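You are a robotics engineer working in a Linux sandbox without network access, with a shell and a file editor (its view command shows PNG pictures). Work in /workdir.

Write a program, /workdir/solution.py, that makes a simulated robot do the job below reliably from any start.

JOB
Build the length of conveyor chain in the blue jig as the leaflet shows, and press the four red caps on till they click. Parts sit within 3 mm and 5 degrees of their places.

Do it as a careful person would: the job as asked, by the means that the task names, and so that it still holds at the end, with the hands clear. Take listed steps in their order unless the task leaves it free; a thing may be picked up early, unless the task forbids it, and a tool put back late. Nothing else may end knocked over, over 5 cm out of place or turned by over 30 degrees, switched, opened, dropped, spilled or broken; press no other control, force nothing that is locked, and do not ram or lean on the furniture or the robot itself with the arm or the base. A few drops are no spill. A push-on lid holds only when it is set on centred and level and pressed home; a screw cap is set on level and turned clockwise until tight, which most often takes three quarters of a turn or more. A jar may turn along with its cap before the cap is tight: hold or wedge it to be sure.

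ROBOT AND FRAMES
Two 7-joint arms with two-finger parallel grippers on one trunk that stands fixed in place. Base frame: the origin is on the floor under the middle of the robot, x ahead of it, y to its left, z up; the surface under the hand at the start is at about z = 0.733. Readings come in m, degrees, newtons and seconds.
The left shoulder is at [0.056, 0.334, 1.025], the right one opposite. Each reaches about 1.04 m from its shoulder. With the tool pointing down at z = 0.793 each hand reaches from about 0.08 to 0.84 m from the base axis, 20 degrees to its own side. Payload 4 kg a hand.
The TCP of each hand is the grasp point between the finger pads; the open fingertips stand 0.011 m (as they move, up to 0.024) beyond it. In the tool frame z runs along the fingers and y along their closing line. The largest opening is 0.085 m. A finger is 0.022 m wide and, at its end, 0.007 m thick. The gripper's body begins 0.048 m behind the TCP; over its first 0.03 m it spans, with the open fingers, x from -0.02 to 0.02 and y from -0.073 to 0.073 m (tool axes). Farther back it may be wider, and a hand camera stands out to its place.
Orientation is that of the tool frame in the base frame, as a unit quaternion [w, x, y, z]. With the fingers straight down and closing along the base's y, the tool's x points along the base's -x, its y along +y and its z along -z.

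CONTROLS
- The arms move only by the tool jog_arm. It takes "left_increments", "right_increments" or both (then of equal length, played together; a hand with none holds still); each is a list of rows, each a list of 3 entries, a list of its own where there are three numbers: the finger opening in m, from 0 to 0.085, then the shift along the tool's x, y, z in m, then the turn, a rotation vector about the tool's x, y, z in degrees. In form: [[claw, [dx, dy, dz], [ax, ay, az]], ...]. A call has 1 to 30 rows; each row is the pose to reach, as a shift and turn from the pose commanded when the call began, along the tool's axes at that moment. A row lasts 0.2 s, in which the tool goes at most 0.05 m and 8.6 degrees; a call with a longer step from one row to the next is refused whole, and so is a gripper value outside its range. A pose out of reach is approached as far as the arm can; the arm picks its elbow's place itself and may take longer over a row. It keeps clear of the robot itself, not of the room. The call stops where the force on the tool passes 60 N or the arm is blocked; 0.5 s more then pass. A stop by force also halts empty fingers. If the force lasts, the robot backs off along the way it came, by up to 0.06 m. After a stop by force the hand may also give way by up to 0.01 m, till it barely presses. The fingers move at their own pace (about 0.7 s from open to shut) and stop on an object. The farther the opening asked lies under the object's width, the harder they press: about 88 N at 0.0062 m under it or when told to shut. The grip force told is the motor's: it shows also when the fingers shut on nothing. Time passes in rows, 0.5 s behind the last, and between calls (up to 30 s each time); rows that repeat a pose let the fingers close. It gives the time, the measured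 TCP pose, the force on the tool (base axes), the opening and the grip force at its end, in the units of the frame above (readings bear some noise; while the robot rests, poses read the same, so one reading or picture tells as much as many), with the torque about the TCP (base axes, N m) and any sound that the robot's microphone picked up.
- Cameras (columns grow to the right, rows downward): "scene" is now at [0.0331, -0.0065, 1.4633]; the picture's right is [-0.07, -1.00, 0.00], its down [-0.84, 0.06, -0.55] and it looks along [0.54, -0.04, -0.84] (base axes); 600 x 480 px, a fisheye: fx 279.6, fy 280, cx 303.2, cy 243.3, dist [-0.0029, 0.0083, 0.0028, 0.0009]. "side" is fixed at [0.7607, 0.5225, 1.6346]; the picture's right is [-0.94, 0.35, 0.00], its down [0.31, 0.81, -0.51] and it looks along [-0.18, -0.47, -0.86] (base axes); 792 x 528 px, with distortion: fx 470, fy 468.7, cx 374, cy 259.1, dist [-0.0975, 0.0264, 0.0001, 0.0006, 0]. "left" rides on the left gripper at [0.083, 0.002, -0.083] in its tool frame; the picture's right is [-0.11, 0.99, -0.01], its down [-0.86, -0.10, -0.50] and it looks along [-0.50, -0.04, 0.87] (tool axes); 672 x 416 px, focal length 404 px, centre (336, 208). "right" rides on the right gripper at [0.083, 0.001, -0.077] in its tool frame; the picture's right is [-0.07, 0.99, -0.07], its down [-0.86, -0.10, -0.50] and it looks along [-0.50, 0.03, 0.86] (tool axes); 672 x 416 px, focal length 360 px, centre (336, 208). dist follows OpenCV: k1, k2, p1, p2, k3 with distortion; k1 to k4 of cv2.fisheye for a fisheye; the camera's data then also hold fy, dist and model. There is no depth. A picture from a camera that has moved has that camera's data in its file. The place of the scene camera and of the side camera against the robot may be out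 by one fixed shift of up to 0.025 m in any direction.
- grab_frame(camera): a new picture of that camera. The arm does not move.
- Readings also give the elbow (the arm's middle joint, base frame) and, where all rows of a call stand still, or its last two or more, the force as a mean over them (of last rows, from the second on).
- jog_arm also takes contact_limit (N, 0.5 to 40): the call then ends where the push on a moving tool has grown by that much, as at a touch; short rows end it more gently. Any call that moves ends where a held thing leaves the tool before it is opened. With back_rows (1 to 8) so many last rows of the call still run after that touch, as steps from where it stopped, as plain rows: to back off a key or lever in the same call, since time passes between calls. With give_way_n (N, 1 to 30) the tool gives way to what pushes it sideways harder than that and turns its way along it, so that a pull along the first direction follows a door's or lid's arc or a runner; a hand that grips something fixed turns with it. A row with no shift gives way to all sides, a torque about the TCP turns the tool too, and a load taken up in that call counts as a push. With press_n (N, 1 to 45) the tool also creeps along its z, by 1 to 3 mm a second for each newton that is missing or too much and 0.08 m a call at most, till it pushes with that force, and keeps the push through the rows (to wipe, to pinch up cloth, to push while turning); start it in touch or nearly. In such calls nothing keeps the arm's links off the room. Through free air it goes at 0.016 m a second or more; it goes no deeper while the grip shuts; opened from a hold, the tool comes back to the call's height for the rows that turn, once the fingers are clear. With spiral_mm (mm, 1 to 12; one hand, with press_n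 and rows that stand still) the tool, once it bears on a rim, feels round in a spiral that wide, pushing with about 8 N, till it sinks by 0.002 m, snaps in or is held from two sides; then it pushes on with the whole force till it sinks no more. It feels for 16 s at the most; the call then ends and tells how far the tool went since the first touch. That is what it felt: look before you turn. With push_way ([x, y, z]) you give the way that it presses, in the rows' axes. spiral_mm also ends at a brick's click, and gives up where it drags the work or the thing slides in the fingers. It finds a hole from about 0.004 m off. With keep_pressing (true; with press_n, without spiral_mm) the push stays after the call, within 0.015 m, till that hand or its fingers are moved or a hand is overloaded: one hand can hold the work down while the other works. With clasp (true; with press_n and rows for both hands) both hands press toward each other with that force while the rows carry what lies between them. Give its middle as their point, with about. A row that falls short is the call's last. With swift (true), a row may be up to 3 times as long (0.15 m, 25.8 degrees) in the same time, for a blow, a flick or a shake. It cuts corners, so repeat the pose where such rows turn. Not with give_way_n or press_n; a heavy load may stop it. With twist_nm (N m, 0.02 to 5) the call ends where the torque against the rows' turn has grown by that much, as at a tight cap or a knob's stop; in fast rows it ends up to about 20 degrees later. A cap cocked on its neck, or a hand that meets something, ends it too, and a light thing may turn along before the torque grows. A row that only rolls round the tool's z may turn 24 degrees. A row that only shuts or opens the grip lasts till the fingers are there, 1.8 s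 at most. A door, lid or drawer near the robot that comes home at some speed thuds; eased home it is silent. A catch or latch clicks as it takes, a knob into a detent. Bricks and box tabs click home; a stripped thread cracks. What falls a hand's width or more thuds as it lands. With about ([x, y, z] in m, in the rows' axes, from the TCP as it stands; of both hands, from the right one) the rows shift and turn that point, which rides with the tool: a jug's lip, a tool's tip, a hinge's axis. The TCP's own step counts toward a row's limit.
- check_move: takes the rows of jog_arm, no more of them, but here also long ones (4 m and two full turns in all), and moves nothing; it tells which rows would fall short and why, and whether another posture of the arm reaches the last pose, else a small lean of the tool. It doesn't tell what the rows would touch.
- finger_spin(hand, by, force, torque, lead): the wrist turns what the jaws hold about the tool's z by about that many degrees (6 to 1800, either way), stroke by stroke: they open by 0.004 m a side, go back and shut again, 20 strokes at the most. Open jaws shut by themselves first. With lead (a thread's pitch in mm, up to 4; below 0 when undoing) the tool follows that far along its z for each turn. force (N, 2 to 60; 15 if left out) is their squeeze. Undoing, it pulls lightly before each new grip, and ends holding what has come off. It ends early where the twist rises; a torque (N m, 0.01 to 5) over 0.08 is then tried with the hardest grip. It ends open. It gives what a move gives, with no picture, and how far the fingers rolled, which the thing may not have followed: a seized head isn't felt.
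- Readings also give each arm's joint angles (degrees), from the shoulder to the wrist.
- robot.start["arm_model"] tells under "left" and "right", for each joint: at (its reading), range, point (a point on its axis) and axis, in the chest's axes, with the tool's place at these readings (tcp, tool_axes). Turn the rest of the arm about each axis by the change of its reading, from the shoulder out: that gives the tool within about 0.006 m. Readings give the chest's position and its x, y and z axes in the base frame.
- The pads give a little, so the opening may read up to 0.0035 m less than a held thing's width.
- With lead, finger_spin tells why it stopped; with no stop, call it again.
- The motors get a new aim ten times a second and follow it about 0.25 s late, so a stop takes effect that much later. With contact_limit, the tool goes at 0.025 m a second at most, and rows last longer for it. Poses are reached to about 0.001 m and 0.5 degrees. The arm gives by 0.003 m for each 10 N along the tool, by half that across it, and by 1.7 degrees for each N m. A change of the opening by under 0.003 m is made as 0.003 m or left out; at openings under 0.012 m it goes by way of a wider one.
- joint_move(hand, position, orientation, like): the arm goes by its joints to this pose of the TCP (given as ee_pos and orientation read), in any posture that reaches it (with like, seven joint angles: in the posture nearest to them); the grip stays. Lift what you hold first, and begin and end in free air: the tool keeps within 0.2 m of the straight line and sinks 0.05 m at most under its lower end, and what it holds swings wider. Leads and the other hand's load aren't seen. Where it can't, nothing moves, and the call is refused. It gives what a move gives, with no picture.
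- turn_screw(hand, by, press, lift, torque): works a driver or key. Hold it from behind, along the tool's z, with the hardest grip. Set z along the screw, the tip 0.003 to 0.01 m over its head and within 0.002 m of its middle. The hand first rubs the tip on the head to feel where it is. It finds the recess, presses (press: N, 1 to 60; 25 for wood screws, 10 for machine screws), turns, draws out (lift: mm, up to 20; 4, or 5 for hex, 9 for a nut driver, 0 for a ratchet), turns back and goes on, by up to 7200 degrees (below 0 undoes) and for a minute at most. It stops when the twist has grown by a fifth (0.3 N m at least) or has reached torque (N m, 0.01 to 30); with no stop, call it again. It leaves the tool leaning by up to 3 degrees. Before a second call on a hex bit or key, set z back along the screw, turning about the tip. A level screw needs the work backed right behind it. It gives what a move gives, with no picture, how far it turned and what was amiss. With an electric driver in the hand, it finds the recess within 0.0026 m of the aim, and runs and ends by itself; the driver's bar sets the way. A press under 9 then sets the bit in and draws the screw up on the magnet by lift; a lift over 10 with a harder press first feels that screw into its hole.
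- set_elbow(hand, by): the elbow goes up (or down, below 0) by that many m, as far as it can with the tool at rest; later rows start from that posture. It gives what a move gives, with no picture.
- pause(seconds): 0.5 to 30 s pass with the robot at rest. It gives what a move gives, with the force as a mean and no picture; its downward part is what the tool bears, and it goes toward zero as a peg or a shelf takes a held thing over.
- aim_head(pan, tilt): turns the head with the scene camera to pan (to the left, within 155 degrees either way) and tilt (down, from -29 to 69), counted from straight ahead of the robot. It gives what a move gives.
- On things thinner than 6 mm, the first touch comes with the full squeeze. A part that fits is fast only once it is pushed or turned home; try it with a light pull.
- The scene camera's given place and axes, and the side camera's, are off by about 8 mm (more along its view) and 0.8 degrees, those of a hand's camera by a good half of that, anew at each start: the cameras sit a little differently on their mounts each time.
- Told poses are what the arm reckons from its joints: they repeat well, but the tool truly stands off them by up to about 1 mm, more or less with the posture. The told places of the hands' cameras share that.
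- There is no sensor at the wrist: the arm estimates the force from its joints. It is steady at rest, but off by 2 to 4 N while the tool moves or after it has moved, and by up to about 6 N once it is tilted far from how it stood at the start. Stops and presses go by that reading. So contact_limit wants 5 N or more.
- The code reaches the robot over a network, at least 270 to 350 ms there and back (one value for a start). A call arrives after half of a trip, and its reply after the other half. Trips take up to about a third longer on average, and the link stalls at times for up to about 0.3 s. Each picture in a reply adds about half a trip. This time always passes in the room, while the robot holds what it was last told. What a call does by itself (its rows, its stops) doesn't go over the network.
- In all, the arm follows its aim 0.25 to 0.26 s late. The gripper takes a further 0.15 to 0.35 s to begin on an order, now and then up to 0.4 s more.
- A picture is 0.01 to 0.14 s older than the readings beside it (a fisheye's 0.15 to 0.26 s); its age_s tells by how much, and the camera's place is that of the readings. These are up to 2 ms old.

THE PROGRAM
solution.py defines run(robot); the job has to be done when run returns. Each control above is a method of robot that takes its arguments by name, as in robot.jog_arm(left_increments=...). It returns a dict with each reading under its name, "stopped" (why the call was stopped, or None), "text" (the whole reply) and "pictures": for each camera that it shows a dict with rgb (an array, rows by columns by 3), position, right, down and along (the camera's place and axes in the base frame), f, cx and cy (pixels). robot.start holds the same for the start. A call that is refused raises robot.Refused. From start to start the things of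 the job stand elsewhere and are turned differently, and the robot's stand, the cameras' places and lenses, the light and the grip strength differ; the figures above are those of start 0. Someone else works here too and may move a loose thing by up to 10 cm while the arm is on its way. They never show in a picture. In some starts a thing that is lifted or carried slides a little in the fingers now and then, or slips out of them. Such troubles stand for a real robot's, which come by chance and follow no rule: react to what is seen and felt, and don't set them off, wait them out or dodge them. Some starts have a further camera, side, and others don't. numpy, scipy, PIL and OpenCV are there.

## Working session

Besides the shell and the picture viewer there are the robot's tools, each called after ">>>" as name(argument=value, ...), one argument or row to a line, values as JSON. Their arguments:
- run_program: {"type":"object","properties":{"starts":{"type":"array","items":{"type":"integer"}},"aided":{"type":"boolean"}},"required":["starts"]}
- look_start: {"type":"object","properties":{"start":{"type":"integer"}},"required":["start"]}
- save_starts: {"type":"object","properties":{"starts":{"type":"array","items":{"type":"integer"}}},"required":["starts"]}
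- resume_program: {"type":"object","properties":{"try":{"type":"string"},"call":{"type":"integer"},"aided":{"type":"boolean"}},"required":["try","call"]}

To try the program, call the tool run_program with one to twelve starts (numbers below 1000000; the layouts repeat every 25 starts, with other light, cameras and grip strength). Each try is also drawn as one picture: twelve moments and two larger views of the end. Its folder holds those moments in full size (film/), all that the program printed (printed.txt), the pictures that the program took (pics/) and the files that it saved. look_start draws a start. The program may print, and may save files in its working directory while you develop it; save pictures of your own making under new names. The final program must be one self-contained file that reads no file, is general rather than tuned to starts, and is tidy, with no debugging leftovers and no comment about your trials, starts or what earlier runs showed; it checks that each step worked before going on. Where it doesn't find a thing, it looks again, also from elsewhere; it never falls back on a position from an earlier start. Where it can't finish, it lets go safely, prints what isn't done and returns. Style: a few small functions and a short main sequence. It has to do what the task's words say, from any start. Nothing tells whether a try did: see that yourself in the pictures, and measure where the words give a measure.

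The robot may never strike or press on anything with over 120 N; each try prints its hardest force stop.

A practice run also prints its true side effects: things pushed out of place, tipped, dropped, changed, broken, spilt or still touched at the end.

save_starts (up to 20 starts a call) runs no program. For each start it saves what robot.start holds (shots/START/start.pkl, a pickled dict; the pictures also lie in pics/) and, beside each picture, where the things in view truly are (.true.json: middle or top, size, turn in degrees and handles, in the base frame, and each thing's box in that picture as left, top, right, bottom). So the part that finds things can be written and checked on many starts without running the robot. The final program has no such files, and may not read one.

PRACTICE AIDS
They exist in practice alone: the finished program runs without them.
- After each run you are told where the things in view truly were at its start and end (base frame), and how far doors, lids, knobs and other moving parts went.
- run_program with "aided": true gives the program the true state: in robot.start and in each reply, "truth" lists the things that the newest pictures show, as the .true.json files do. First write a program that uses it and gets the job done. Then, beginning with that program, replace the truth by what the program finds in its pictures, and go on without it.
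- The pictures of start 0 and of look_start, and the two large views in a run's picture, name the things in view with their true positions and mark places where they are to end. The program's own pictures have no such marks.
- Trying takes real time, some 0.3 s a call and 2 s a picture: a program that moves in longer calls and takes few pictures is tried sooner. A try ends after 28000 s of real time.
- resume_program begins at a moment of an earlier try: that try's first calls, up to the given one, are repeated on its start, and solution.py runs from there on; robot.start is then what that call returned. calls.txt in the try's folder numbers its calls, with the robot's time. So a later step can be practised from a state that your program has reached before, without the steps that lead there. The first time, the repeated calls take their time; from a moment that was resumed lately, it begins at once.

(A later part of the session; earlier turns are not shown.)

>>> run_program(
  starts=[101,102,103,104,106,107,108,112,113,116,121,123],
)

```text
start 101: the program ran to its end; ended at 1584 s after 563 calls; force stops 0; side effects: none; picture: runs/018_start101/film.png
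truly, at the start (base frame, m): pin link middle [0.538, 0.216, 0.748], turned 99.0 degrees; pin link middle [0.615, 0.266, 0.748], turned 117.0 degrees; bush link middle [0.42, 0.131, 0.738], turned -145.0 degrees; bush link middle [0.757, 0.186, 0.738], turned 100.0 degrees; bush link middle [0.739, 0.319, 0.738], turned -114.0 degrees; chain roller middle [0.391, -0.022, 0.733], turned 98.0 degrees; chain roller middle [0.784, -0.032, 0.733], turned -84.0 degrees; chain roller middle [0.725, 0.066, 0.733], turned 81.0 degrees; chain roller middle [0.668, -0.067, 0.733], turned -75.0 degrees; chain roller middle [0.726, -0.235, 0.733], turned -113.0 degrees; chain roller middle [0.691, -0.006, 0.733], turned 153.0 degrees; inner plate middle [0.446, -0.34, 0.742], turned 74.0 degrees; inner plate middle [0.51, -0.339, 0.742], turned -83.0 degrees; inner plate middle [0.568, -0.342, 0.742], turned -89.0 degrees; outer plate middle [0.626, -0.348, 0.742], turned 75.0 degrees; outer plate middle [0.689, -0.345, 0.742], turned 109.0 degrees
truly, at the end (base frame, m): pin link middle [0.576, 0.022, 0.764], turned 89.0 degrees; pin link middle [0.573, -0.08, 0.764], turned 89.0 degrees; bush link middle [0.577, 0.073, 0.759], turned -91.0 degrees; bush link middle [0.575, -0.029, 0.759], turned 89.0 degrees; bush link middle [0.572, -0.13, 0.759], turned -91.0 degrees; chain roller middle [0.574, -0.054, 0.759], turned 156.0 degrees; chain roller middle [0.572, -0.105, 0.759], turned -159.0 degrees; chain roller middle [0.575, -0.003, 0.759], turned -18.0 degrees; chain roller middle [0.577, 0.047, 0.759], turned -16.0 degrees; chain roller middle [0.572, -0.155, 0.759], turned -53.0 degrees; chain roller middle [0.578, 0.098, 0.759], turned 107.0 degrees; inner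 plate middle [0.572, -0.13, 0.769], turned 89.0 degrees; inner plate middle [0.575, -0.029, 0.769], turned -91.0 degrees; inner plate middle [0.577, 0.073, 0.769], turned 89.0 degrees; outer plate middle [0.573, -0.08, 0.774], turned 89.0 degrees; outer plate middle [0.576, 0.022, 0.774], turned 89.0 degrees
The chain is built and its caps clicked.
real 2230 cpu 390

start 102: the program ran to its end; ended at 1724 s after 603 calls; force stops 0; side effects: none; picture: runs/018_start102/film.png
truly, at the start (base frame, m): pin link middle [0.378, 0.065, 0.753], turned -141.0 degrees; pin link middle [0.519, 0.187, 0.753], turned -135.0 degrees; bush link middle [0.725, 0.008, 0.743], turned 14.0 degrees; bush link middle [0.696, 0.092, 0.743], turned 151.0 degrees; bush link middle [0.711, 0.261, 0.743], turned -74.0 degrees; chain roller middle [0.448, -0.029, 0.739], turned -123.0 degrees; chain roller middle [0.416, -0.091, 0.739], turned -79.0 degrees; chain roller middle [0.772, 0.155, 0.739], turned 24.0 degrees; chain roller middle [0.745, -0.05, 0.739], turned 118.0 degrees; chain roller middle [0.701, 0.168, 0.739], turned 114.0 degrees; chain roller middle [0.536, -0.081, 0.739], turned 105.0 degrees; inner plate middle [0.488, -0.268, 0.748], turned -117.0 degrees; inner plate middle [0.719, -0.305, 0.748], turned -104.0 degrees; inner plate middle [0.605, -0.289, 0.748], turned 103.0 degrees; outer plate middle [0.66, -0.305, 0.748], turned 92.0 degrees; outer plate middle [0.546, -0.284, 0.748], turned -110.0 degrees
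truly, at the end (base frame, m): pin link middle [0.604, -0.004, 0.768], turned -86.0 degrees; pin link middle [0.61, -0.101, 0.768], turned 94.0 degrees; bush link middle [0.613, -0.148, 0.763], turned 93.0 degrees; bush link middle [0.601, 0.044, 0.763], turned 94.0 degrees; bush link middle [0.607, -0.052, 0.763], turned -86.0 degrees; chain roller middle [0.605, -0.029, 0.763], turned 176.0 degrees; chain roller middle [0.612, -0.125, 0.763], turned -152.0 degrees; chain roller middle [0.609, -0.077, 0.763], turned -76.0 degrees; chain roller middle [0.614, -0.173, 0.763], turned 30.0 degrees; chain roller middle [0.599, 0.068, 0.763], turned 74.0 degrees; chain roller middle [0.603, 0.02, 0.763], turned 170.0 degrees; inner plate middle [0.613, -0.148, 0.773], turned -87.0 degrees; inner plate middle [0.601, 0.044, 0.773], turned -85.0 degrees; inner plate middle [0.607, -0.052, 0.773], turned 94.0 degrees; outer plate middle [0.604, -0.004, 0.778], turned 94.0 degrees; outer plate middle [0.61, -0.101, 0.778], turned -86.0 degrees
The chain is built and its caps clicked.
real 2231 cpu 458

start 103: the program ran to its end; ended at 2003 s after 703 calls; force stops 0; side effects: chain cap1 was dropped, not set down; picture: runs/018_start103/film.png
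truly, at the start (base frame, m): pin link middle [0.619, 0.203, 0.752], turned 66.0 degrees; pin link middle [0.521, 0.241, 0.752], turned 23.0 degrees; bush link middle [0.343, 0.133, 0.743], turned -1.0 degrees; bush link middle [0.682, 0.344, 0.743], turned 18.0 degrees; bush link middle [0.739, 0.265, 0.743], turned 118.0 degrees; chain roller middle [0.784, 0.009, 0.739], turned 104.0 degrees; chain roller middle [0.478, -0.177, 0.739], turned 44.0 degrees; chain roller middle [0.504, 0.045, 0.739], turned -125.0 degrees; chain roller middle [0.484, 0.001, 0.739], turned 62.0 degrees; chain roller middle [0.399, -0.032, 0.739], turned 71.0 degrees; chain roller middle [0.816, -0.2, 0.739], turned -152.0 degrees; inner plate middle [0.801, -0.306, 0.747], turned 104.0 degrees; inner plate middle [0.632, -0.35, 0.747], turned 100.0 degrees; inner plate middle [0.685, -0.333, 0.747], turned 138.0 degrees; outer plate middle [0.749, -0.324, 0.747], turned 132.0 degrees; outer plate middle [0.577, -0.361, 0.747], turned 98.0 degrees
truly, at the end (base frame, m): pin link middle [0.579, 0.007, 0.767], turned 96.0 degrees; pin link middle [0.59, -0.088, 0.767], turned 96.0 degrees; bush link middle [0.595, -0.135, 0.763], turned -84.0 degrees; bush link middle [0.573, 0.053, 0.763], turned 97.0 degrees; bush link middle [0.584, -0.041, 0.763], turned 97.0 degrees; chain roller middle [0.577, 0.03, 0.763], turned 82.0 degrees; chain roller middle [0.582, -0.017, 0.763], turned -10.0 degrees; chain roller middle [0.587, -0.064, 0.763], turned -164.0 degrees; chain roller middle [0.592, -0.112, 0.763], turned 9.0 degrees; chain roller middle [0.597, -0.159, 0.763], turned -37.0 degrees; chain roller middle [0.57, 0.076, 0.763], turned -174.0 degrees; inner plate middle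 [0.594, -0.135, 0.773], turned 96.0 degrees; inner plate middle [0.584, -0.041, 0.773], turned 97.0 degrees; inner plate middle [0.573, 0.053, 0.773], turned -83.0 degrees; outer plate middle [0.59, -0.088, 0.777], turned 96.0 degrees; outer plate middle [0.579, 0.007, 0.777], turned 96.0 degrees
 0.22)
                                                         ~~~~~~
real 2209 cpu 379

start 104: the program ran to its end; ended at 2403 s after 752 calls; force stops 0; side effects: none; picture: runs/018_start104/film.png
truly, at the start (base frame, m): pin link middle [0.387, 0.204, 0.744], turned -102.0 degrees; pin link middle [0.542, 0.207, 0.744], turned -141.0 degrees; bush link middle [0.81, 0.374, 0.734], turned -157.0 degrees; bush link middle [0.543, 0.295, 0.734], turned -100.0 degrees; bush link middle [0.721, 0.345, 0.734], turned 102.0 degrees; chain roller middle [0.632, 0.166, 0.729], turned 166.0 degrees; chain roller middle [0.781, 0.269, 0.729], turned -126.0 degrees; chain roller middle [0.739, -0.084, 0.729], turned 78.0 degrees; chain roller middle [0.536, -0.182, 0.729], turned 12.0 degrees; chain roller middle [0.652, -0.086, 0.729], turned -96.0 degrees; chain roller middle [0.525, 0.028, 0.729], turned -145.0 degrees; inner plate middle [0.59, -0.321, 0.74], turned -75.0 degrees; inner plate middle [0.649, -0.307, 0.74], turned 101.0 degrees; inner plate middle [0.768, -0.278, 0.74], turned -75.0 degrees; outer plate middle [0.709, -0.292, 0.74], turned -79.0 degrees; outer plate middle [0.826, -0.259, 0.74], turned 107.0 degrees
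truly, at the end (base frame, m): pin link middle [0.524, -0.026, 0.744], turned -89.0 degrees; pin link middle [0.559, 0.064, 0.764], turned -116.0 degrees; bush link middle [0.524, -0.075, 0.738], turned 90.0 degrees; bush link middle [0.571, 0.111, 0.759], turned -93.0 degrees; bush link middle [0.536, 0.02, 0.759], turned 60.0 degrees; chain roller middle [0.547, 0.042, 0.76], turned 60.0 degrees; chain roller middle [0.569, 0.086, 0.76], turned -67.0 degrees; chain roller middle [0.524, -0.001, 0.758], turned -39.0 degrees; chain roller middle [0.524, -0.1, 0.738], turned 73.0 degrees; chain roller middle [0.572, 0.136, 0.758], turned -95.0 degrees; chain roller middle [0.525, -0.05, 0.74], turned 170.0 degrees; inner plate middle [0.535, 0.02, 0.769], turned -120.0 degrees; inner plate middle [0.571, 0.112, 0.769], turned -93.0 degrees; inner plate middle [0.525, -0.076, 0.749], turned -90.0 degrees; outer plate middle [0.581, -0.039, 0.749], turned 94.0 degrees; outer plate middle [0.582, -0.028, 0.744], turned 81.0 degrees
Giving up: the cap could not be built in.
Not fitted: cap, cap, cap
real 3142 cpu 696

start 106: the program ran to its end; ended at 1503 s after 581 calls; force stops 1, the hardest at 60 N; side effects: none; picture: runs/018_start106/film.png
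truly, at the start (base frame, m): pin link middle [0.701, 0.307, 0.744], turned -2.0 degrees; pin link middle [0.816, 0.173, 0.744], turned -6.0 degrees; bush link middle [0.682, 0.177, 0.735], turned 137.0 degrees; bush link middle [0.378, 0.067, 0.735], turned -27.0 degrees; bush link middle [0.676, -0.137, 0.735], turned -87.0 degrees; chain roller middle [0.755, -0.209, 0.73], turned -127.0 degrees; chain roller middle [0.883, 0.249, 0.73], turned -39.0 degrees; chain roller middle [0.498, -0.075, 0.73], turned 7.0 degrees; chain roller middle [0.447, -0.13, 0.73], turned -127.0 degrees; chain roller middle [0.645, -0.256, 0.73], turned 158.0 degrees; chain roller middle [0.727, -0.022, 0.73], turned -102.0 degrees; inner plate middle [0.508, -0.318, 0.739], turned 67.0 degrees; inner plate middle [0.663, -0.406, 0.739], turned -118.0 degrees; inner plate middle [0.56, -0.349, 0.739], turned -114.0 degrees; outer plate middle [0.717, -0.445, 0.739], turned -152.0 degrees; outer plate middle [0.607, -0.376, 0.739], turned 35.0 degrees
truly, at the end (base frame, m): pin link middle [0.626, 0.005, 0.76], turned -97.0 degrees; pin link middle [0.614, -0.093, 0.76], turned -97.0 degrees; bush link middle [0.62, -0.044, 0.755], turned 83.0 degrees; bush link middle [0.608, -0.142, 0.755], turned -98.0 degrees; bush link middle [0.632, 0.054, 0.755], turned -96.0 degrees; chain roller middle [0.629, 0.03, 0.755], turned -74.0 degrees; chain roller middle [0.605, -0.167, 0.755], turned -148.0 degrees; chain roller middle [0.624, -0.019, 0.755], turned -30.0 degrees; chain roller middle [0.612, -0.117, 0.755], turned 166.0 degrees; chain roller middle [0.618, -0.068, 0.755], turned -142.0 degrees; chain roller middle [0.635, 0.079, 0.755], turned -110.0 degrees; inner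 plate middle [0.632, 0.055, 0.766], turned 83.0 degrees; inner plate middle [0.621, -0.044, 0.766], turned -97.0 degrees; inner plate middle [0.608, -0.142, 0.766], turned -97.0 degrees; outer plate middle [0.626, 0.005, 0.771], turned -97.0 degrees; outer plate middle [0.615, -0.093, 0.771], turned 83.0 degrees
The chain is built and its caps clicked.
real 1950 cpu 120

start 107: the program ran to its end; ended at 1788 s after 556 calls; force stops 0; side effects: none; picture: runs/018_start107/film.png
truly, at the start (base frame, m): pin link middle [0.507, 0.254, 0.761], turned 179.0 degrees; pin link middle [0.581, 0.365, 0.761], turned 173.0 degrees; bush link middle [0.674, 0.248, 0.751], turned -149.0 degrees; bush link middle [0.686, 0.403, 0.751], turned -113.0 degrees; bush link middle [0.576, 0.268, 0.751], turned -73.0 degrees; chain roller middle [0.704, 0.197, 0.746], turned -35.0 degrees; chain roller middle [0.835, 0.273, 0.746], turned 62.0 degrees; chain roller middle [0.574, -0.032, 0.746], turned -116.0 degrees; chain roller middle [0.736, 0.109, 0.746], turned -43.0 degrees; chain roller middle [0.57, -0.13, 0.746], turned 13.0 degrees; chain roller middle [0.831, -0.065, 0.746], turned 93.0 degrees; inner plate middle [0.614, -0.253, 0.756], turned 94.0 degrees; inner plate middle [0.669, -0.256, 0.756], turned 91.0 degrees; inner plate middle [0.724, -0.25, 0.756], turned -108.0 degrees; outer plate middle [0.78, -0.257, 0.756], turned 102.0 degrees; outer plate middle [0.838, -0.253, 0.756], turned 93.0 degrees
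truly, at the end (base frame, m): pin link middle [0.676, -0.017, 0.777], turned 102.0 degrees; pin link middle [0.654, 0.084, 0.777], turned -77.0 degrees; bush link middle [0.687, -0.067, 0.772], turned 103.0 degrees; bush link middle [0.665, 0.034, 0.772], turned -78.0 degrees; bush link middle [0.643, 0.135, 0.772], turned -78.0 degrees; chain roller middle [0.682, -0.041, 0.773], turned 23.0 degrees; chain roller middle [0.694, -0.092, 0.773], turned 44.0 degrees; chain roller middle [0.638, 0.16, 0.773], turned -104.0 degrees; chain roller middle [0.648, 0.11, 0.773], turned 29.0 degrees; chain roller middle [0.659, 0.06, 0.773], turned -4.0 degrees; chain roller middle [0.67, 0.009, 0.773], turned 61.0 degrees; inner plate middle [0.643, 0.135, 0.783], turned 102.0 degrees; inner plate middle [0.687, -0.067, 0.783], turned 103.0 degrees; inner plate middle [0.664, 0.034, 0.783], turned -78.0 degrees; outer plate middle [0.654, 0.084, 0.788], turned -77.0 degrees; outer plate middle [0.9, -0.235, 0.741], turned 105.0 degrees
Giving up: the outer plate could not be built in.
Not fitted: outer plate, cap, cap, cap, cap
real 2021 cpu 417

start 108: the program ran to its end; ended at 1869 s after 672 calls; force stops 0; side effects: none; picture: runs/018_start108/film.png
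truly, at the start (base frame, m): pin link middle [0.421, 0.008, 0.752], turned 66.0 degrees; pin link middle [0.419, 0.148, 0.752], turned 177.0 degrees; bush link middle [0.747, 0.108, 0.743], turned 117.0 degrees; bush link middle [0.775, 0.018, 0.743], turned 142.0 degrees; bush link middle [0.913, 0.101, 0.743], turned 132.0 degrees; chain roller middle [0.772, -0.113, 0.738], turned -48.0 degrees; chain roller middle [0.768, -0.242, 0.738], turned -1.0 degrees; chain roller middle [0.465, -0.04, 0.738], turned -138.0 degrees; chain roller middle [0.404, -0.188, 0.738], turned 76.0 degrees; chain roller middle [0.702, -0.059, 0.738], turned -2.0 degrees; chain roller middle [0.487, -0.223, 0.738], turned -180.0 degrees; inner plate middle [0.513, -0.436, 0.749], turned 65.0 degrees; inner plate middle [0.565, -0.452, 0.749], turned -114.0 degrees; inner plate middle [0.729, -0.496, 0.749], turned 60.0 degrees; outer plate middle [0.667, -0.48, 0.749], turned -106.0 degrees; outer plate middle [0.62, -0.463, 0.749], turned 71.0 degrees
truly, at the end (base frame, m): pin link middle [0.626, -0.103, 0.767], turned 85.0 degrees; pin link middle [0.618, -0.197, 0.767], turned 85.0 degrees; bush link middle [0.622, -0.15, 0.762], turned 85.0 degrees; bush link middle [0.63, -0.056, 0.762], turned 86.0 degrees; bush link middle [0.613, -0.244, 0.762], turned 84.0 degrees; chain roller middle [0.624, -0.126, 0.762], turned -111.0 degrees; chain roller middle [0.628, -0.079, 0.762], turned 55.0 degrees; chain roller middle [0.612, -0.268, 0.762], turned -66.0 degrees; chain roller middle [0.616, -0.221, 0.762], turned 11.0 degrees; chain roller middle [0.632, -0.032, 0.762], turned -35.0 degrees; chain roller middle [0.62, -0.173, 0.762], turned -110.0 degrees; inner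 plate middle [0.614, -0.245, 0.772], turned 84.0 degrees; inner plate middle [0.63, -0.056, 0.772], turned -94.0 degrees; inner plate middle [0.622, -0.15, 0.772], turned 85.0 degrees; outer plate middle [0.626, -0.103, 0.777], turned -95.0 degrees; outer plate middle [0.618, -0.197, 0.777], turned 85.0 degrees
The chain is built and its caps clicked.
real 2434 cpu 530

start 112: the program ran to its end; ended at 1534 s after 549 calls; force stops 0; side effects: none; picture: runs/018_start112/film.png
truly, at the start (base frame, m): pin link middle [0.59, 0.241, 0.757], turned 22.0 degrees; pin link middle [0.827, 0.194, 0.757], turned -102.0 degrees; bush link middle [0.602, 0.141, 0.747], turned -1.0 degrees; bush link middle [0.933, 0.192, 0.747], turned -11.0 degrees; bush link middle [0.732, 0.083, 0.747], turned -12.0 degrees; chain roller middle [0.738, 0.251, 0.742], turned -162.0 degrees; chain roller middle [0.761, 0.002, 0.742], turned -54.0 degrees; chain roller middle [0.528, -0.056, 0.742], turned -168.0 degrees; chain roller middle [0.809, 0.125, 0.742], turned -111.0 degrees; chain roller middle [0.522, -0.147, 0.742], turned -150.0 degrees; chain roller middle [0.717, -0.141, 0.742], turned -84.0 degrees; inner plate middle [0.564, -0.395, 0.752], turned 91.0 degrees; inner plate middle [0.614, -0.381, 0.752], turned 101.0 degrees; inner plate middle [0.669, -0.368, 0.752], turned 105.0 degrees; outer plate middle [0.725, -0.355, 0.752], turned -79.0 degrees; outer plate middle [0.778, -0.34, 0.752], turned 117.0 degrees
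truly, at the end (base frame, m): pin link middle [0.603, -0.11, 0.772], turned 81.0 degrees; pin link middle [0.618, -0.012, 0.772], turned -99.0 degrees; bush link middle [0.61, -0.061, 0.768], turned -100.0 degrees; bush link middle [0.594, -0.16, 0.768], turned -100.0 degrees; bush link middle [0.626, 0.037, 0.768], turned -98.0 degrees; chain roller middle [0.623, 0.012, 0.768], turned -111.0 degrees; chain roller middle [0.607, -0.086, 0.768], turned -169.0 degrees; chain roller middle [0.63, 0.061, 0.768], turned -147.0 degrees; chain roller middle [0.615, -0.037, 0.768], turned 165.0 degrees; chain roller middle [0.599, -0.135, 0.768], turned 141.0 degrees; chain roller middle [0.591, -0.184, 0.768], turned 51.0 degrees; inner plate middle [0.594, -0.16, 0.778], turned 80.0 degrees; inner plate middle [0.611, -0.061, 0.778], turned 80.0 degrees; inner plate middle [0.627, 0.037, 0.778], turned -99.0 degrees; outer plate middle [0.602, -0.111, 0.783], turned -99.0 degrees; outer plate middle [0.618, -0.012, 0.783], turned -99.0 degrees
The chain is built and its caps clicked.
real 1873 cpu 262

start 113: the program ran to its end; ended at 1260 s after 491 calls; force stops 0; side effects: none; picture: runs/018_start113/film.png
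truly, at the start (base frame, m): pin link middle [0.459, 0.312, 0.761], turned -83.0 degrees; pin link middle [0.628, 0.138, 0.761], turned 148.0 degrees; bush link middle [0.692, 0.255, 0.75], turned -172.0 degrees; bush link middle [0.412, 0.022, 0.75], turned -87.0 degrees; bush link middle [0.722, 0.104, 0.75], turned 1.0 degrees; chain roller middle [0.419, 0.109, 0.745], turned -14.0 degrees; chain roller middle [0.471, 0.184, 0.745], turned 105.0 degrees; chain roller middle [0.679, -0.502, 0.745], turned 34.0 degrees; chain roller middle [0.424, -0.329, 0.745], turned -49.0 degrees; chain roller middle [0.35, -0.177, 0.745], turned -12.0 degrees; chain roller middle [0.659, 0.066, 0.745], turned -173.0 degrees; inner plate middle [0.495, -0.344, 0.755], turned -108.0 degrees; inner plate middle [0.665, -0.373, 0.755], turned 71.0 degrees; inner plate middle [0.605, -0.372, 0.755], turned -96.0 degrees; outer plate middle [0.547, -0.359, 0.755], turned 72.0 degrees; outer plate middle [0.721, -0.388, 0.755], turned 79.0 degrees
truly, at the end (base frame, m): pin link middle [0.568, -0.107, 0.777], turned -96.0 degrees; pin link middle [0.579, -0.002, 0.777], turned 84.0 degrees; bush link middle [0.585, 0.05, 0.772], turned -96.0 degrees; bush link middle [0.573, -0.054, 0.772], turned -97.0 degrees; bush link middle [0.562, -0.159, 0.772], turned 83.0 degrees; chain roller middle [0.582, 0.024, 0.772], turned 40.0 degrees; chain roller middle [0.576, -0.028, 0.772], turned 82.0 degrees; chain roller middle [0.57, -0.08, 0.772], turned -17.0 degrees; chain roller middle [0.565, -0.133, 0.772], turned -115.0 degrees; chain roller middle [0.558, -0.185, 0.772], turned 27.0 degrees; chain roller middle [0.588, 0.076, 0.772], turned 152.0 degrees; inner plate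 middle [0.573, -0.054, 0.783], turned -97.0 degrees; inner plate middle [0.585, 0.051, 0.783], turned 84.0 degrees; inner plate middle [0.562, -0.159, 0.783], turned -96.0 degrees; outer plate middle [0.579, -0.002, 0.788], turned 84.0 degrees; outer plate middle [0.568, -0.107, 0.788], turned 84.0 degrees
The chain is built and its caps clicked.
real 1353 cpu 87

start 116: the program ran to its end; ended at 2466 s after 891 calls; force stops 0; side effects: chain cap2 on the floor; picture: runs/018_start116/film.png
truly, at the start (base frame, m): pin link middle [0.552, 0.196, 0.759], turned 87.0 degrees; pin link middle [0.731, -0.082, 0.759], turned -112.0 degrees; bush link middle [0.786, 0.124, 0.749], turned -178.0 degrees; bush link middle [0.532, -0.002, 0.749], turned 141.0 degrees; bush link middle [0.887, 0.2, 0.749], turned 133.0 degrees; chain roller middle [0.707, 0.16, 0.744], turned 55.0 degrees; chain roller middle [0.622, 0.229, 0.744], turned -111.0 degrees; chain roller middle [0.528, -0.123, 0.744], turned -48.0 degrees; chain roller middle [0.622, 0.093, 0.744], turned 166.0 degrees; chain roller middle [0.483, -0.48, 0.744], turned -149.0 degrees; chain roller middle [0.506, -0.263, 0.744], turned 34.0 degrees; inner plate middle [0.698, -0.385, 0.755], turned -72.0 degrees; inner plate middle [0.591, -0.38, 0.755], turned -86.0 degrees; inner plate middle [0.645, -0.376, 0.755], turned 83.0 degrees; outer plate middle [0.529, -0.377, 0.755], turned -105.0 degrees; outer plate middle [0.755, -0.387, 0.755], turned -102.0 degrees
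truly, at the end (base frame, m): pin link middle [0.619, -0.164, 0.775], turned 79.0 degrees; pin link middle [0.637, -0.065, 0.775], turned -100.0 degrees; bush link middle [0.61, -0.213, 0.77], turned 80.0 degrees; bush link middle [0.628, -0.114, 0.77], turned 79.0 degrees; bush link middle [0.645, -0.016, 0.77], turned 80.0 degrees; chain roller middle [0.65, 0.009, 0.77], turned 15.0 degrees; chain roller middle [0.641, -0.041, 0.77], turned -92.0 degrees; chain roller middle [0.624, -0.138, 0.77], turned -74.0 degrees; chain roller middle [0.632, -0.09, 0.77], turned 50.0 degrees; chain roller middle [0.615, -0.188, 0.77], turned 38.0 degrees; chain roller middle [0.606, -0.238, 0.77], turned 112.0 degrees; inner plate middle [0.61, -0.213, 0.78], turned 79.0 degrees; inner plate middle [0.628, -0.115, 0.78], turned -101.0 degrees; inner plate middle [0.646, -0.016, 0.78], turned -100.0 degrees; outer plate middle [0.637, -0.065, 0.785], turned -100.0 degrees; outer plate middle [0.619, -0.164, 0.785], turned -101.0 degrees
 0.22)
                                                         ~~~~~~
real 2623 cpu 352

start 121: the program ran to its end; ended at 1476 s after 558 calls; force stops 0; side effects: none; picture: runs/018_start121/film.png
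truly, at the start (base frame, m): pin link middle [0.408, 0.081, 0.751], turned -89.0 degrees; pin link middle [0.73, 0.366, 0.751], turned -55.0 degrees; bush link middle [0.401, 0.232, 0.741], turned 84.0 degrees; bush link middle [0.754, 0.072, 0.741], turned 105.0 degrees; bush link middle [0.758, 0.274, 0.741], turned 53.0 degrees; chain roller middle [0.491, 0.059, 0.736], turned -164.0 degrees; chain roller middle [0.551, -0.018, 0.736], turned 89.0 degrees; chain roller middle [0.694, 0.114, 0.736], turned 90.0 degrees; chain roller middle [0.714, -0.046, 0.736], turned -144.0 degrees; chain roller middle [0.426, -0.122, 0.736], turned 93.0 degrees; chain roller middle [0.749, -0.132, 0.736], turned 42.0 degrees; inner plate middle [0.732, -0.225, 0.744], turned -80.0 degrees; inner plate middle [0.622, -0.228, 0.744], turned 98.0 degrees; inner plate middle [0.845, -0.228, 0.744], turned -92.0 degrees; outer plate middle [0.79, -0.231, 0.744], turned -90.0 degrees; outer plate middle [0.679, -0.223, 0.744], turned 94.0 degrees
truly, at the end (base frame, m): pin link middle [0.641, 0.01, 0.768], turned -80.0 degrees; pin link middle [0.622, 0.114, 0.768], turned -80.0 degrees; bush link middle [0.65, -0.043, 0.763], turned 100.0 degrees; bush link middle [0.631, 0.062, 0.763], turned -80.0 degrees; bush link middle [0.612, 0.166, 0.763], turned 101.0 degrees; chain roller middle [0.618, 0.14, 0.763], turned -94.0 degrees; chain roller middle [0.608, 0.192, 0.763], turned 25.0 degrees; chain roller middle [0.655, -0.069, 0.763], turned -18.0 degrees; chain roller middle [0.627, 0.088, 0.763], turned 152.0 degrees; chain roller middle [0.635, 0.036, 0.763], turned 73.0 degrees; chain roller middle [0.645, -0.017, 0.763], turned -8.0 degrees; inner plate middle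 [0.631, 0.063, 0.774], turned -80.0 degrees; inner plate middle [0.613, 0.166, 0.774], turned -79.0 degrees; inner plate middle [0.65, -0.043, 0.774], turned -80.0 degrees; outer plate middle [0.641, 0.01, 0.779], turned -80.0 degrees; outer plate middle [0.622, 0.114, 0.779], turned -81.0 degrees
The chain is built and its caps clicked.
real 1725 cpu 118

start 123: the program ran to its end; ended at 1658 s after 612 calls; force stops 0; side effects: none; picture: runs/018_start123/film.png
truly, at the start (base frame, m): pin link middle [0.416, -0.02, 0.751], turned 101.0 degrees; pin link middle [0.708, 0.122, 0.751], turned -140.0 degrees; bush link middle [0.901, 0.183, 0.742], turned -54.0 degrees; bush link middle [0.5, 0.056, 0.742], turned 85.0 degrees; bush link middle [0.548, 0.213, 0.742], turned 117.0 degrees; chain roller middle [0.706, 0.008, 0.738], turned 138.0 degrees; chain roller middle [0.786, 0.167, 0.738], turned -93.0 degrees; chain roller middle [0.509, -0.038, 0.738], turned 69.0 degrees; chain roller middle [0.404, -0.174, 0.738], turned 18.0 degrees; chain roller middle [0.774, -0.056, 0.738], turned 89.0 degrees; chain roller middle [0.682, -0.186, 0.738], turned -120.0 degrees; inner plate middle [0.486, -0.32, 0.749], turned 88.0 degrees; inner plate middle [0.735, -0.373, 0.749], turned 84.0 degrees; inner plate middle [0.676, -0.363, 0.749], turned 85.0 degrees; outer plate middle [0.613, -0.348, 0.749], turned 83.0 degrees; outer plate middle [0.546, -0.334, 0.749], turned 81.0 degrees
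truly, at the end (base frame, m): pin link middle [0.605, -0.027, 0.766], turned 80.0 degrees; pin link middle [0.59, -0.12, 0.766], turned -98.0 degrees; bush link middle [0.582, -0.166, 0.761], turned -100.0 degrees; bush link middle [0.597, -0.073, 0.761], turned 81.0 degrees; bush link middle [0.613, 0.02, 0.761], turned 81.0 degrees; chain roller middle [0.578, -0.189, 0.762], turned 173.0 degrees; chain roller middle [0.617, 0.043, 0.762], turned -147.0 degrees; chain roller middle [0.594, -0.096, 0.762], turned 135.0 degrees; chain roller middle [0.586, -0.143, 0.762], turned -52.0 degrees; chain roller middle [0.609, -0.004, 0.762], turned 66.0 degrees; chain roller middle [0.601, -0.05, 0.762], turned 169.0 degrees; inner plate middle [0.582, -0.166, 0.771], turned 80.0 degrees; inner plate middle [0.613, 0.02, 0.771], turned 80.0 degrees; inner plate middle [0.598, -0.073, 0.771], turned 81.0 degrees; outer plate middle [0.59, -0.12, 0.776], turned 81.0 degrees; outer plate middle [0.605, -0.027, 0.776], turned 81.0 degrees
The chain is built and its caps clicked.
real 2071 cpu 377
```

```bash
cd /workdir && ls && wc -l src/* && cat build.sh && cat dev.py drop.py ed.py
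```

```text
base_explore.py
build.sh
cal24.pkl
cal3.pkl
cal9.pkl
cam0.py
caps.py
cases.pkl
cases.py
dbg.py
dev.py
dims.py
dims24.pkl
dims3.pkl
dims9.pkl
drop.py
ed.py
exp1.py
finds.py
land.py
last.sh
load.py
marks.pkl
mont.py
o24.txt
o3.txt
o9.txt
pics
runs
short.sh
shots
show.py
solution.py
src
src_v1
src_v2
src_v3
start0
stats.py
story.py
survey_main.py
t1.py
t10.py
t11.py
t12.py
t13.py
t14.py
t15.py
t16.py
t17.py
t18.py
t19.py
t2.py
t20.py
t21.py
t22.py
t23.py
t24.py
t24.sh
t3.py
t4.py
t5.py
t6.py
t7.py
t8.py
t9.py
truth.py
v
worlds.pkl
  177 src/a_geom.py
   94 src/b_kit.py
  252 src/c_vision.py
  218 src/d_arm.py
  276 src/e_scene.py
  158 src/f_grips.py
  330 src/g_work.py
 1505 total
#!/bin/bash
# build.sh [extra files...] -> solution.py
cd /workdir; python3 - "$@" <<'PY'
import glob,sys
src='\n\n\n'.join(open(f).read().strip('\n') for f in sorted(glob.glob('src/[a-y]_*.py'))+sys.argv[1:])+'\n'
compile(src,'solution.py','exec');open('solution.py','w').write(src);print(src.count('\n'),'lines')
PY
# ---- development only
import pickle as _pk, time as _tm, traceback as _tb
_LOG=[];_look=Arm.look;_T0=_tm.time();_F=open('notes.txt','w',buffering=1);_PIC={};_W=[];_N=[0]
_print=print
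def print(*a): _print(*a);_print('PRINT',*a,file=_F)
def _r(a,n=1): return np.round(np.asarray(a,float),n).tolist()
def note(tag,view=None,bodies=(),**k):
    out=[]
    if 'was' in k:
        d=inv(k.pop('was'))@k.pop('now');out+=['d',_r(d[:3,3]*1e3),_r(turn_of(d))]
    if 'change' in k:
        j=k.pop('jig');d=inv(j)@k.pop('change')@j;out+=['jig',_r(d[:3,3]*1e3),_r(turn_of(d),2)]
    if view is not None:
        out+=['v%d'%view.no]
        if bodies:
            s=view.support(bodies[0],bodies[1:]);out+=['sup',round(float(s.mean()),2) if len(s) else None,len(s)]
        _LOG.append(dict(t='note',tag=tag,no=view.no,tool=view.tool.copy(),mount=view.mount,bodies=[(b.kind,b.frame.copy()) for b in bodies]))
    if tag=='=====':
        s=_W[0].scene;_LOG.append(dict(t='state',call=_N[0],k=k,loose=[(b.kind,b.frame.copy()) for b in s.loose],built=[(b.kind,b.frame.copy()) for b in s.built],fixed=[(b.kind,b.frame,b.shape.high) for b in s.fixed]))
        if not any(e['t']=='cal' for e in _LOG): _LOG.append(dict(t='cal',jig=s.jig.frame,scale=s.scale,mounts={a.side:a.mount for a in _W[0].arms}))
        _pk.dump(_LOG,open('log.pkl','wb'))
    _print(tag,*out,*[f'{a}={_r(b,2) if isinstance(b,(np.ndarray,float)) else b}' for a,b in k.items()],file=_F)
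def _mylook(self):
    v=_look(self);v.no=sum(e['t']=='view' for e in _LOG)
    _LOG.append(dict(t='view',pic={a:b for a,b in _PIC.items() if a!='rgb'},side=self.side,tool=v.tool,mount=v.mount,told=self.told_mount,gap=v.gap,clock=self.reply['clock'],no=v.no))
    return v
Arm.look=_mylook
_wi=Worker.__init__
def _myinit(self,robot): _W.append(self);_wi(self,robot)
Worker.__init__=_myinit
def _wrap(robot,name):
    f=getattr(robot,name)
    def g(**k):
        try: o=f(**k)
        except robot.Refused as e: _print('  REFUSED',name,e,k if name=='joint_move' else '',file=_F);raise
        _N[0]+=1
        if name=='grab_frame': _PIC.update(o['pictures'][k['camera']]);return o
        sd=k.get('hand') or ('left' if 'left_increments' in k else 'right' if 'right_increments' in k else _W[0].arm.side)
        ex=[l for l in o['text'].split('\n') if not l.startswith(('left_','right_','clock','chest','head','left joints','right joints'))]
        R=Rotation.from_quat(np.roll(o[sd+'_orientation'],-1)).as_matrix()
        if name!='pause' or ex: _print(' ',_N[0],name[:3],sd[0],o['clock'],_r(o[sd+'_ee_pos'],4),'H%.0f L%.0f R%.0f'%tuple(np.degrees([np.arctan2(R[0,1],-R[1,1]),np.arcsin(R[2,0]),np.arcsin(R[2,1])])),'g%.1f'%(o[sd+'_finger_gap']*1e3),'F',_r(o[sd+'_ft_force']),*(['WALL%.3f'%w] if (w:=_W[0].right.linkage.from_wall(np.array(o['right_elbow'])))<.11 else []),*[f'{a}={b}' for a,b in k.items() if a in('contact_limit','press_n','spiral_mm','give_way_n')],*ex,file=_F)
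        return o
    setattr(robot,name,g)
_run=run
def run(robot):
    for n in('jog_arm','joint_move','pause','grab_frame'): _wrap(robot,n)
    try: _run(robot)
    except Exception:
        print(_tb.format_exc()[-120:]);_F.write(_tb.format_exc())
        w=_W[0];w.arm.look();w.arm.jog(raised(w.arm.aim,0.06));w.arm.look()
    finally:
        _pk.dump(_LOG,open('log.pkl','wb'));print('real',round(_tm.time()-_T0),'cpu',round(_tm.process_time()))
# ---- development only: forced drops
_pick=Worker.pick;_SEEN=set();_RNG=[]
def _droppick(self,part,grip):
    _pick(self,part,grip);arm=self.arm;key=len(self.scene.built)
    if not _RNG: _RNG.append(np.random.default_rng(int(self.scene.scale*1e6)))
    g=_RNG[0]
    if key in _SEEN: return
    _SEEN.add(key)
    if g.random()>{'roller':.12,'cap':.25}.get(part.kind,.22 if 'link' in part.kind else .4): return
    far=g.random()<(.4 if "plate" in part.kind else .8)
    for _ in range(200):
        to=apply(self.scene.jig.frame,(g.uniform(-.13,.13),g.choice((-1,1))*g.uniform(.02,.06),0))-arm.aim[:3,3]
        t=pose((*(to[:2] if far else to[:2]*g.uniform(0,.2)+g.uniform(-.02,.02,2)),0.005))@arm.aim@pose(turn=(0,g.uniform(-25,25),g.uniform(-20,20)))
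        P=apply(t,hand_points(FULL_GAP))
        if arm.linkage.strain(t)<.3 and P[:,2].min()>arm.floor and clearance(P,arm.tall_things).min()>.009: break
    else: t=arm.aim
    arm.travel(t);note('DROP',tilt=tilt_of(arm.tool@arm.held.frame));arm.held=None;arm.jog(opening=arm.gap+.01);arm.read(arm.robot.pause(seconds=1),arm.aim)
    raise Trouble('')
Worker.pick=_droppick
_fit=Worker.fit
def _dragfit(self,kind,number):
    g=np.random.default_rng(int(self.scene.scale*1e6)+len(self.scene.built))
    if g.random()<(.2 if 'plate' in kind else .02) and self.scene.of_kind(kind):
        p=min(self.scene.of_kind(kind),key=lambda p:p.middle[0]);note('PREDRAG',kind=kind,at=p.middle*1e3);self.drag(p);self.search(kind)
        note('POSTDRAG',by=min((q.middle-p.middle for q in self.scene.of_kind(kind)),key=norm)*1e3)
    _fit(self,kind,number)
Worker.fit=_dragfit
def print(*a):
    if not str(a[0]).startswith('Trying'): _print(str(' '.join(map(str,a)))[:70])
    _print('PRINT',*a,file=_F)
def sub(path,*pairs):
    s=open(path).read()
    for a,b in zip(pairs[::2],pairs[1::2]):
        assert s.count(a)==1,(path,a,s.count(a));s=s.replace(a,b)
    open(path,'w').write(s)
def between(path,a,b,new):
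    s=open(path).read();i=s.index(a);j=s.index(b,i) if b else len(s)
    open(path,'w').write(s[:i]+new+s[j:])
```

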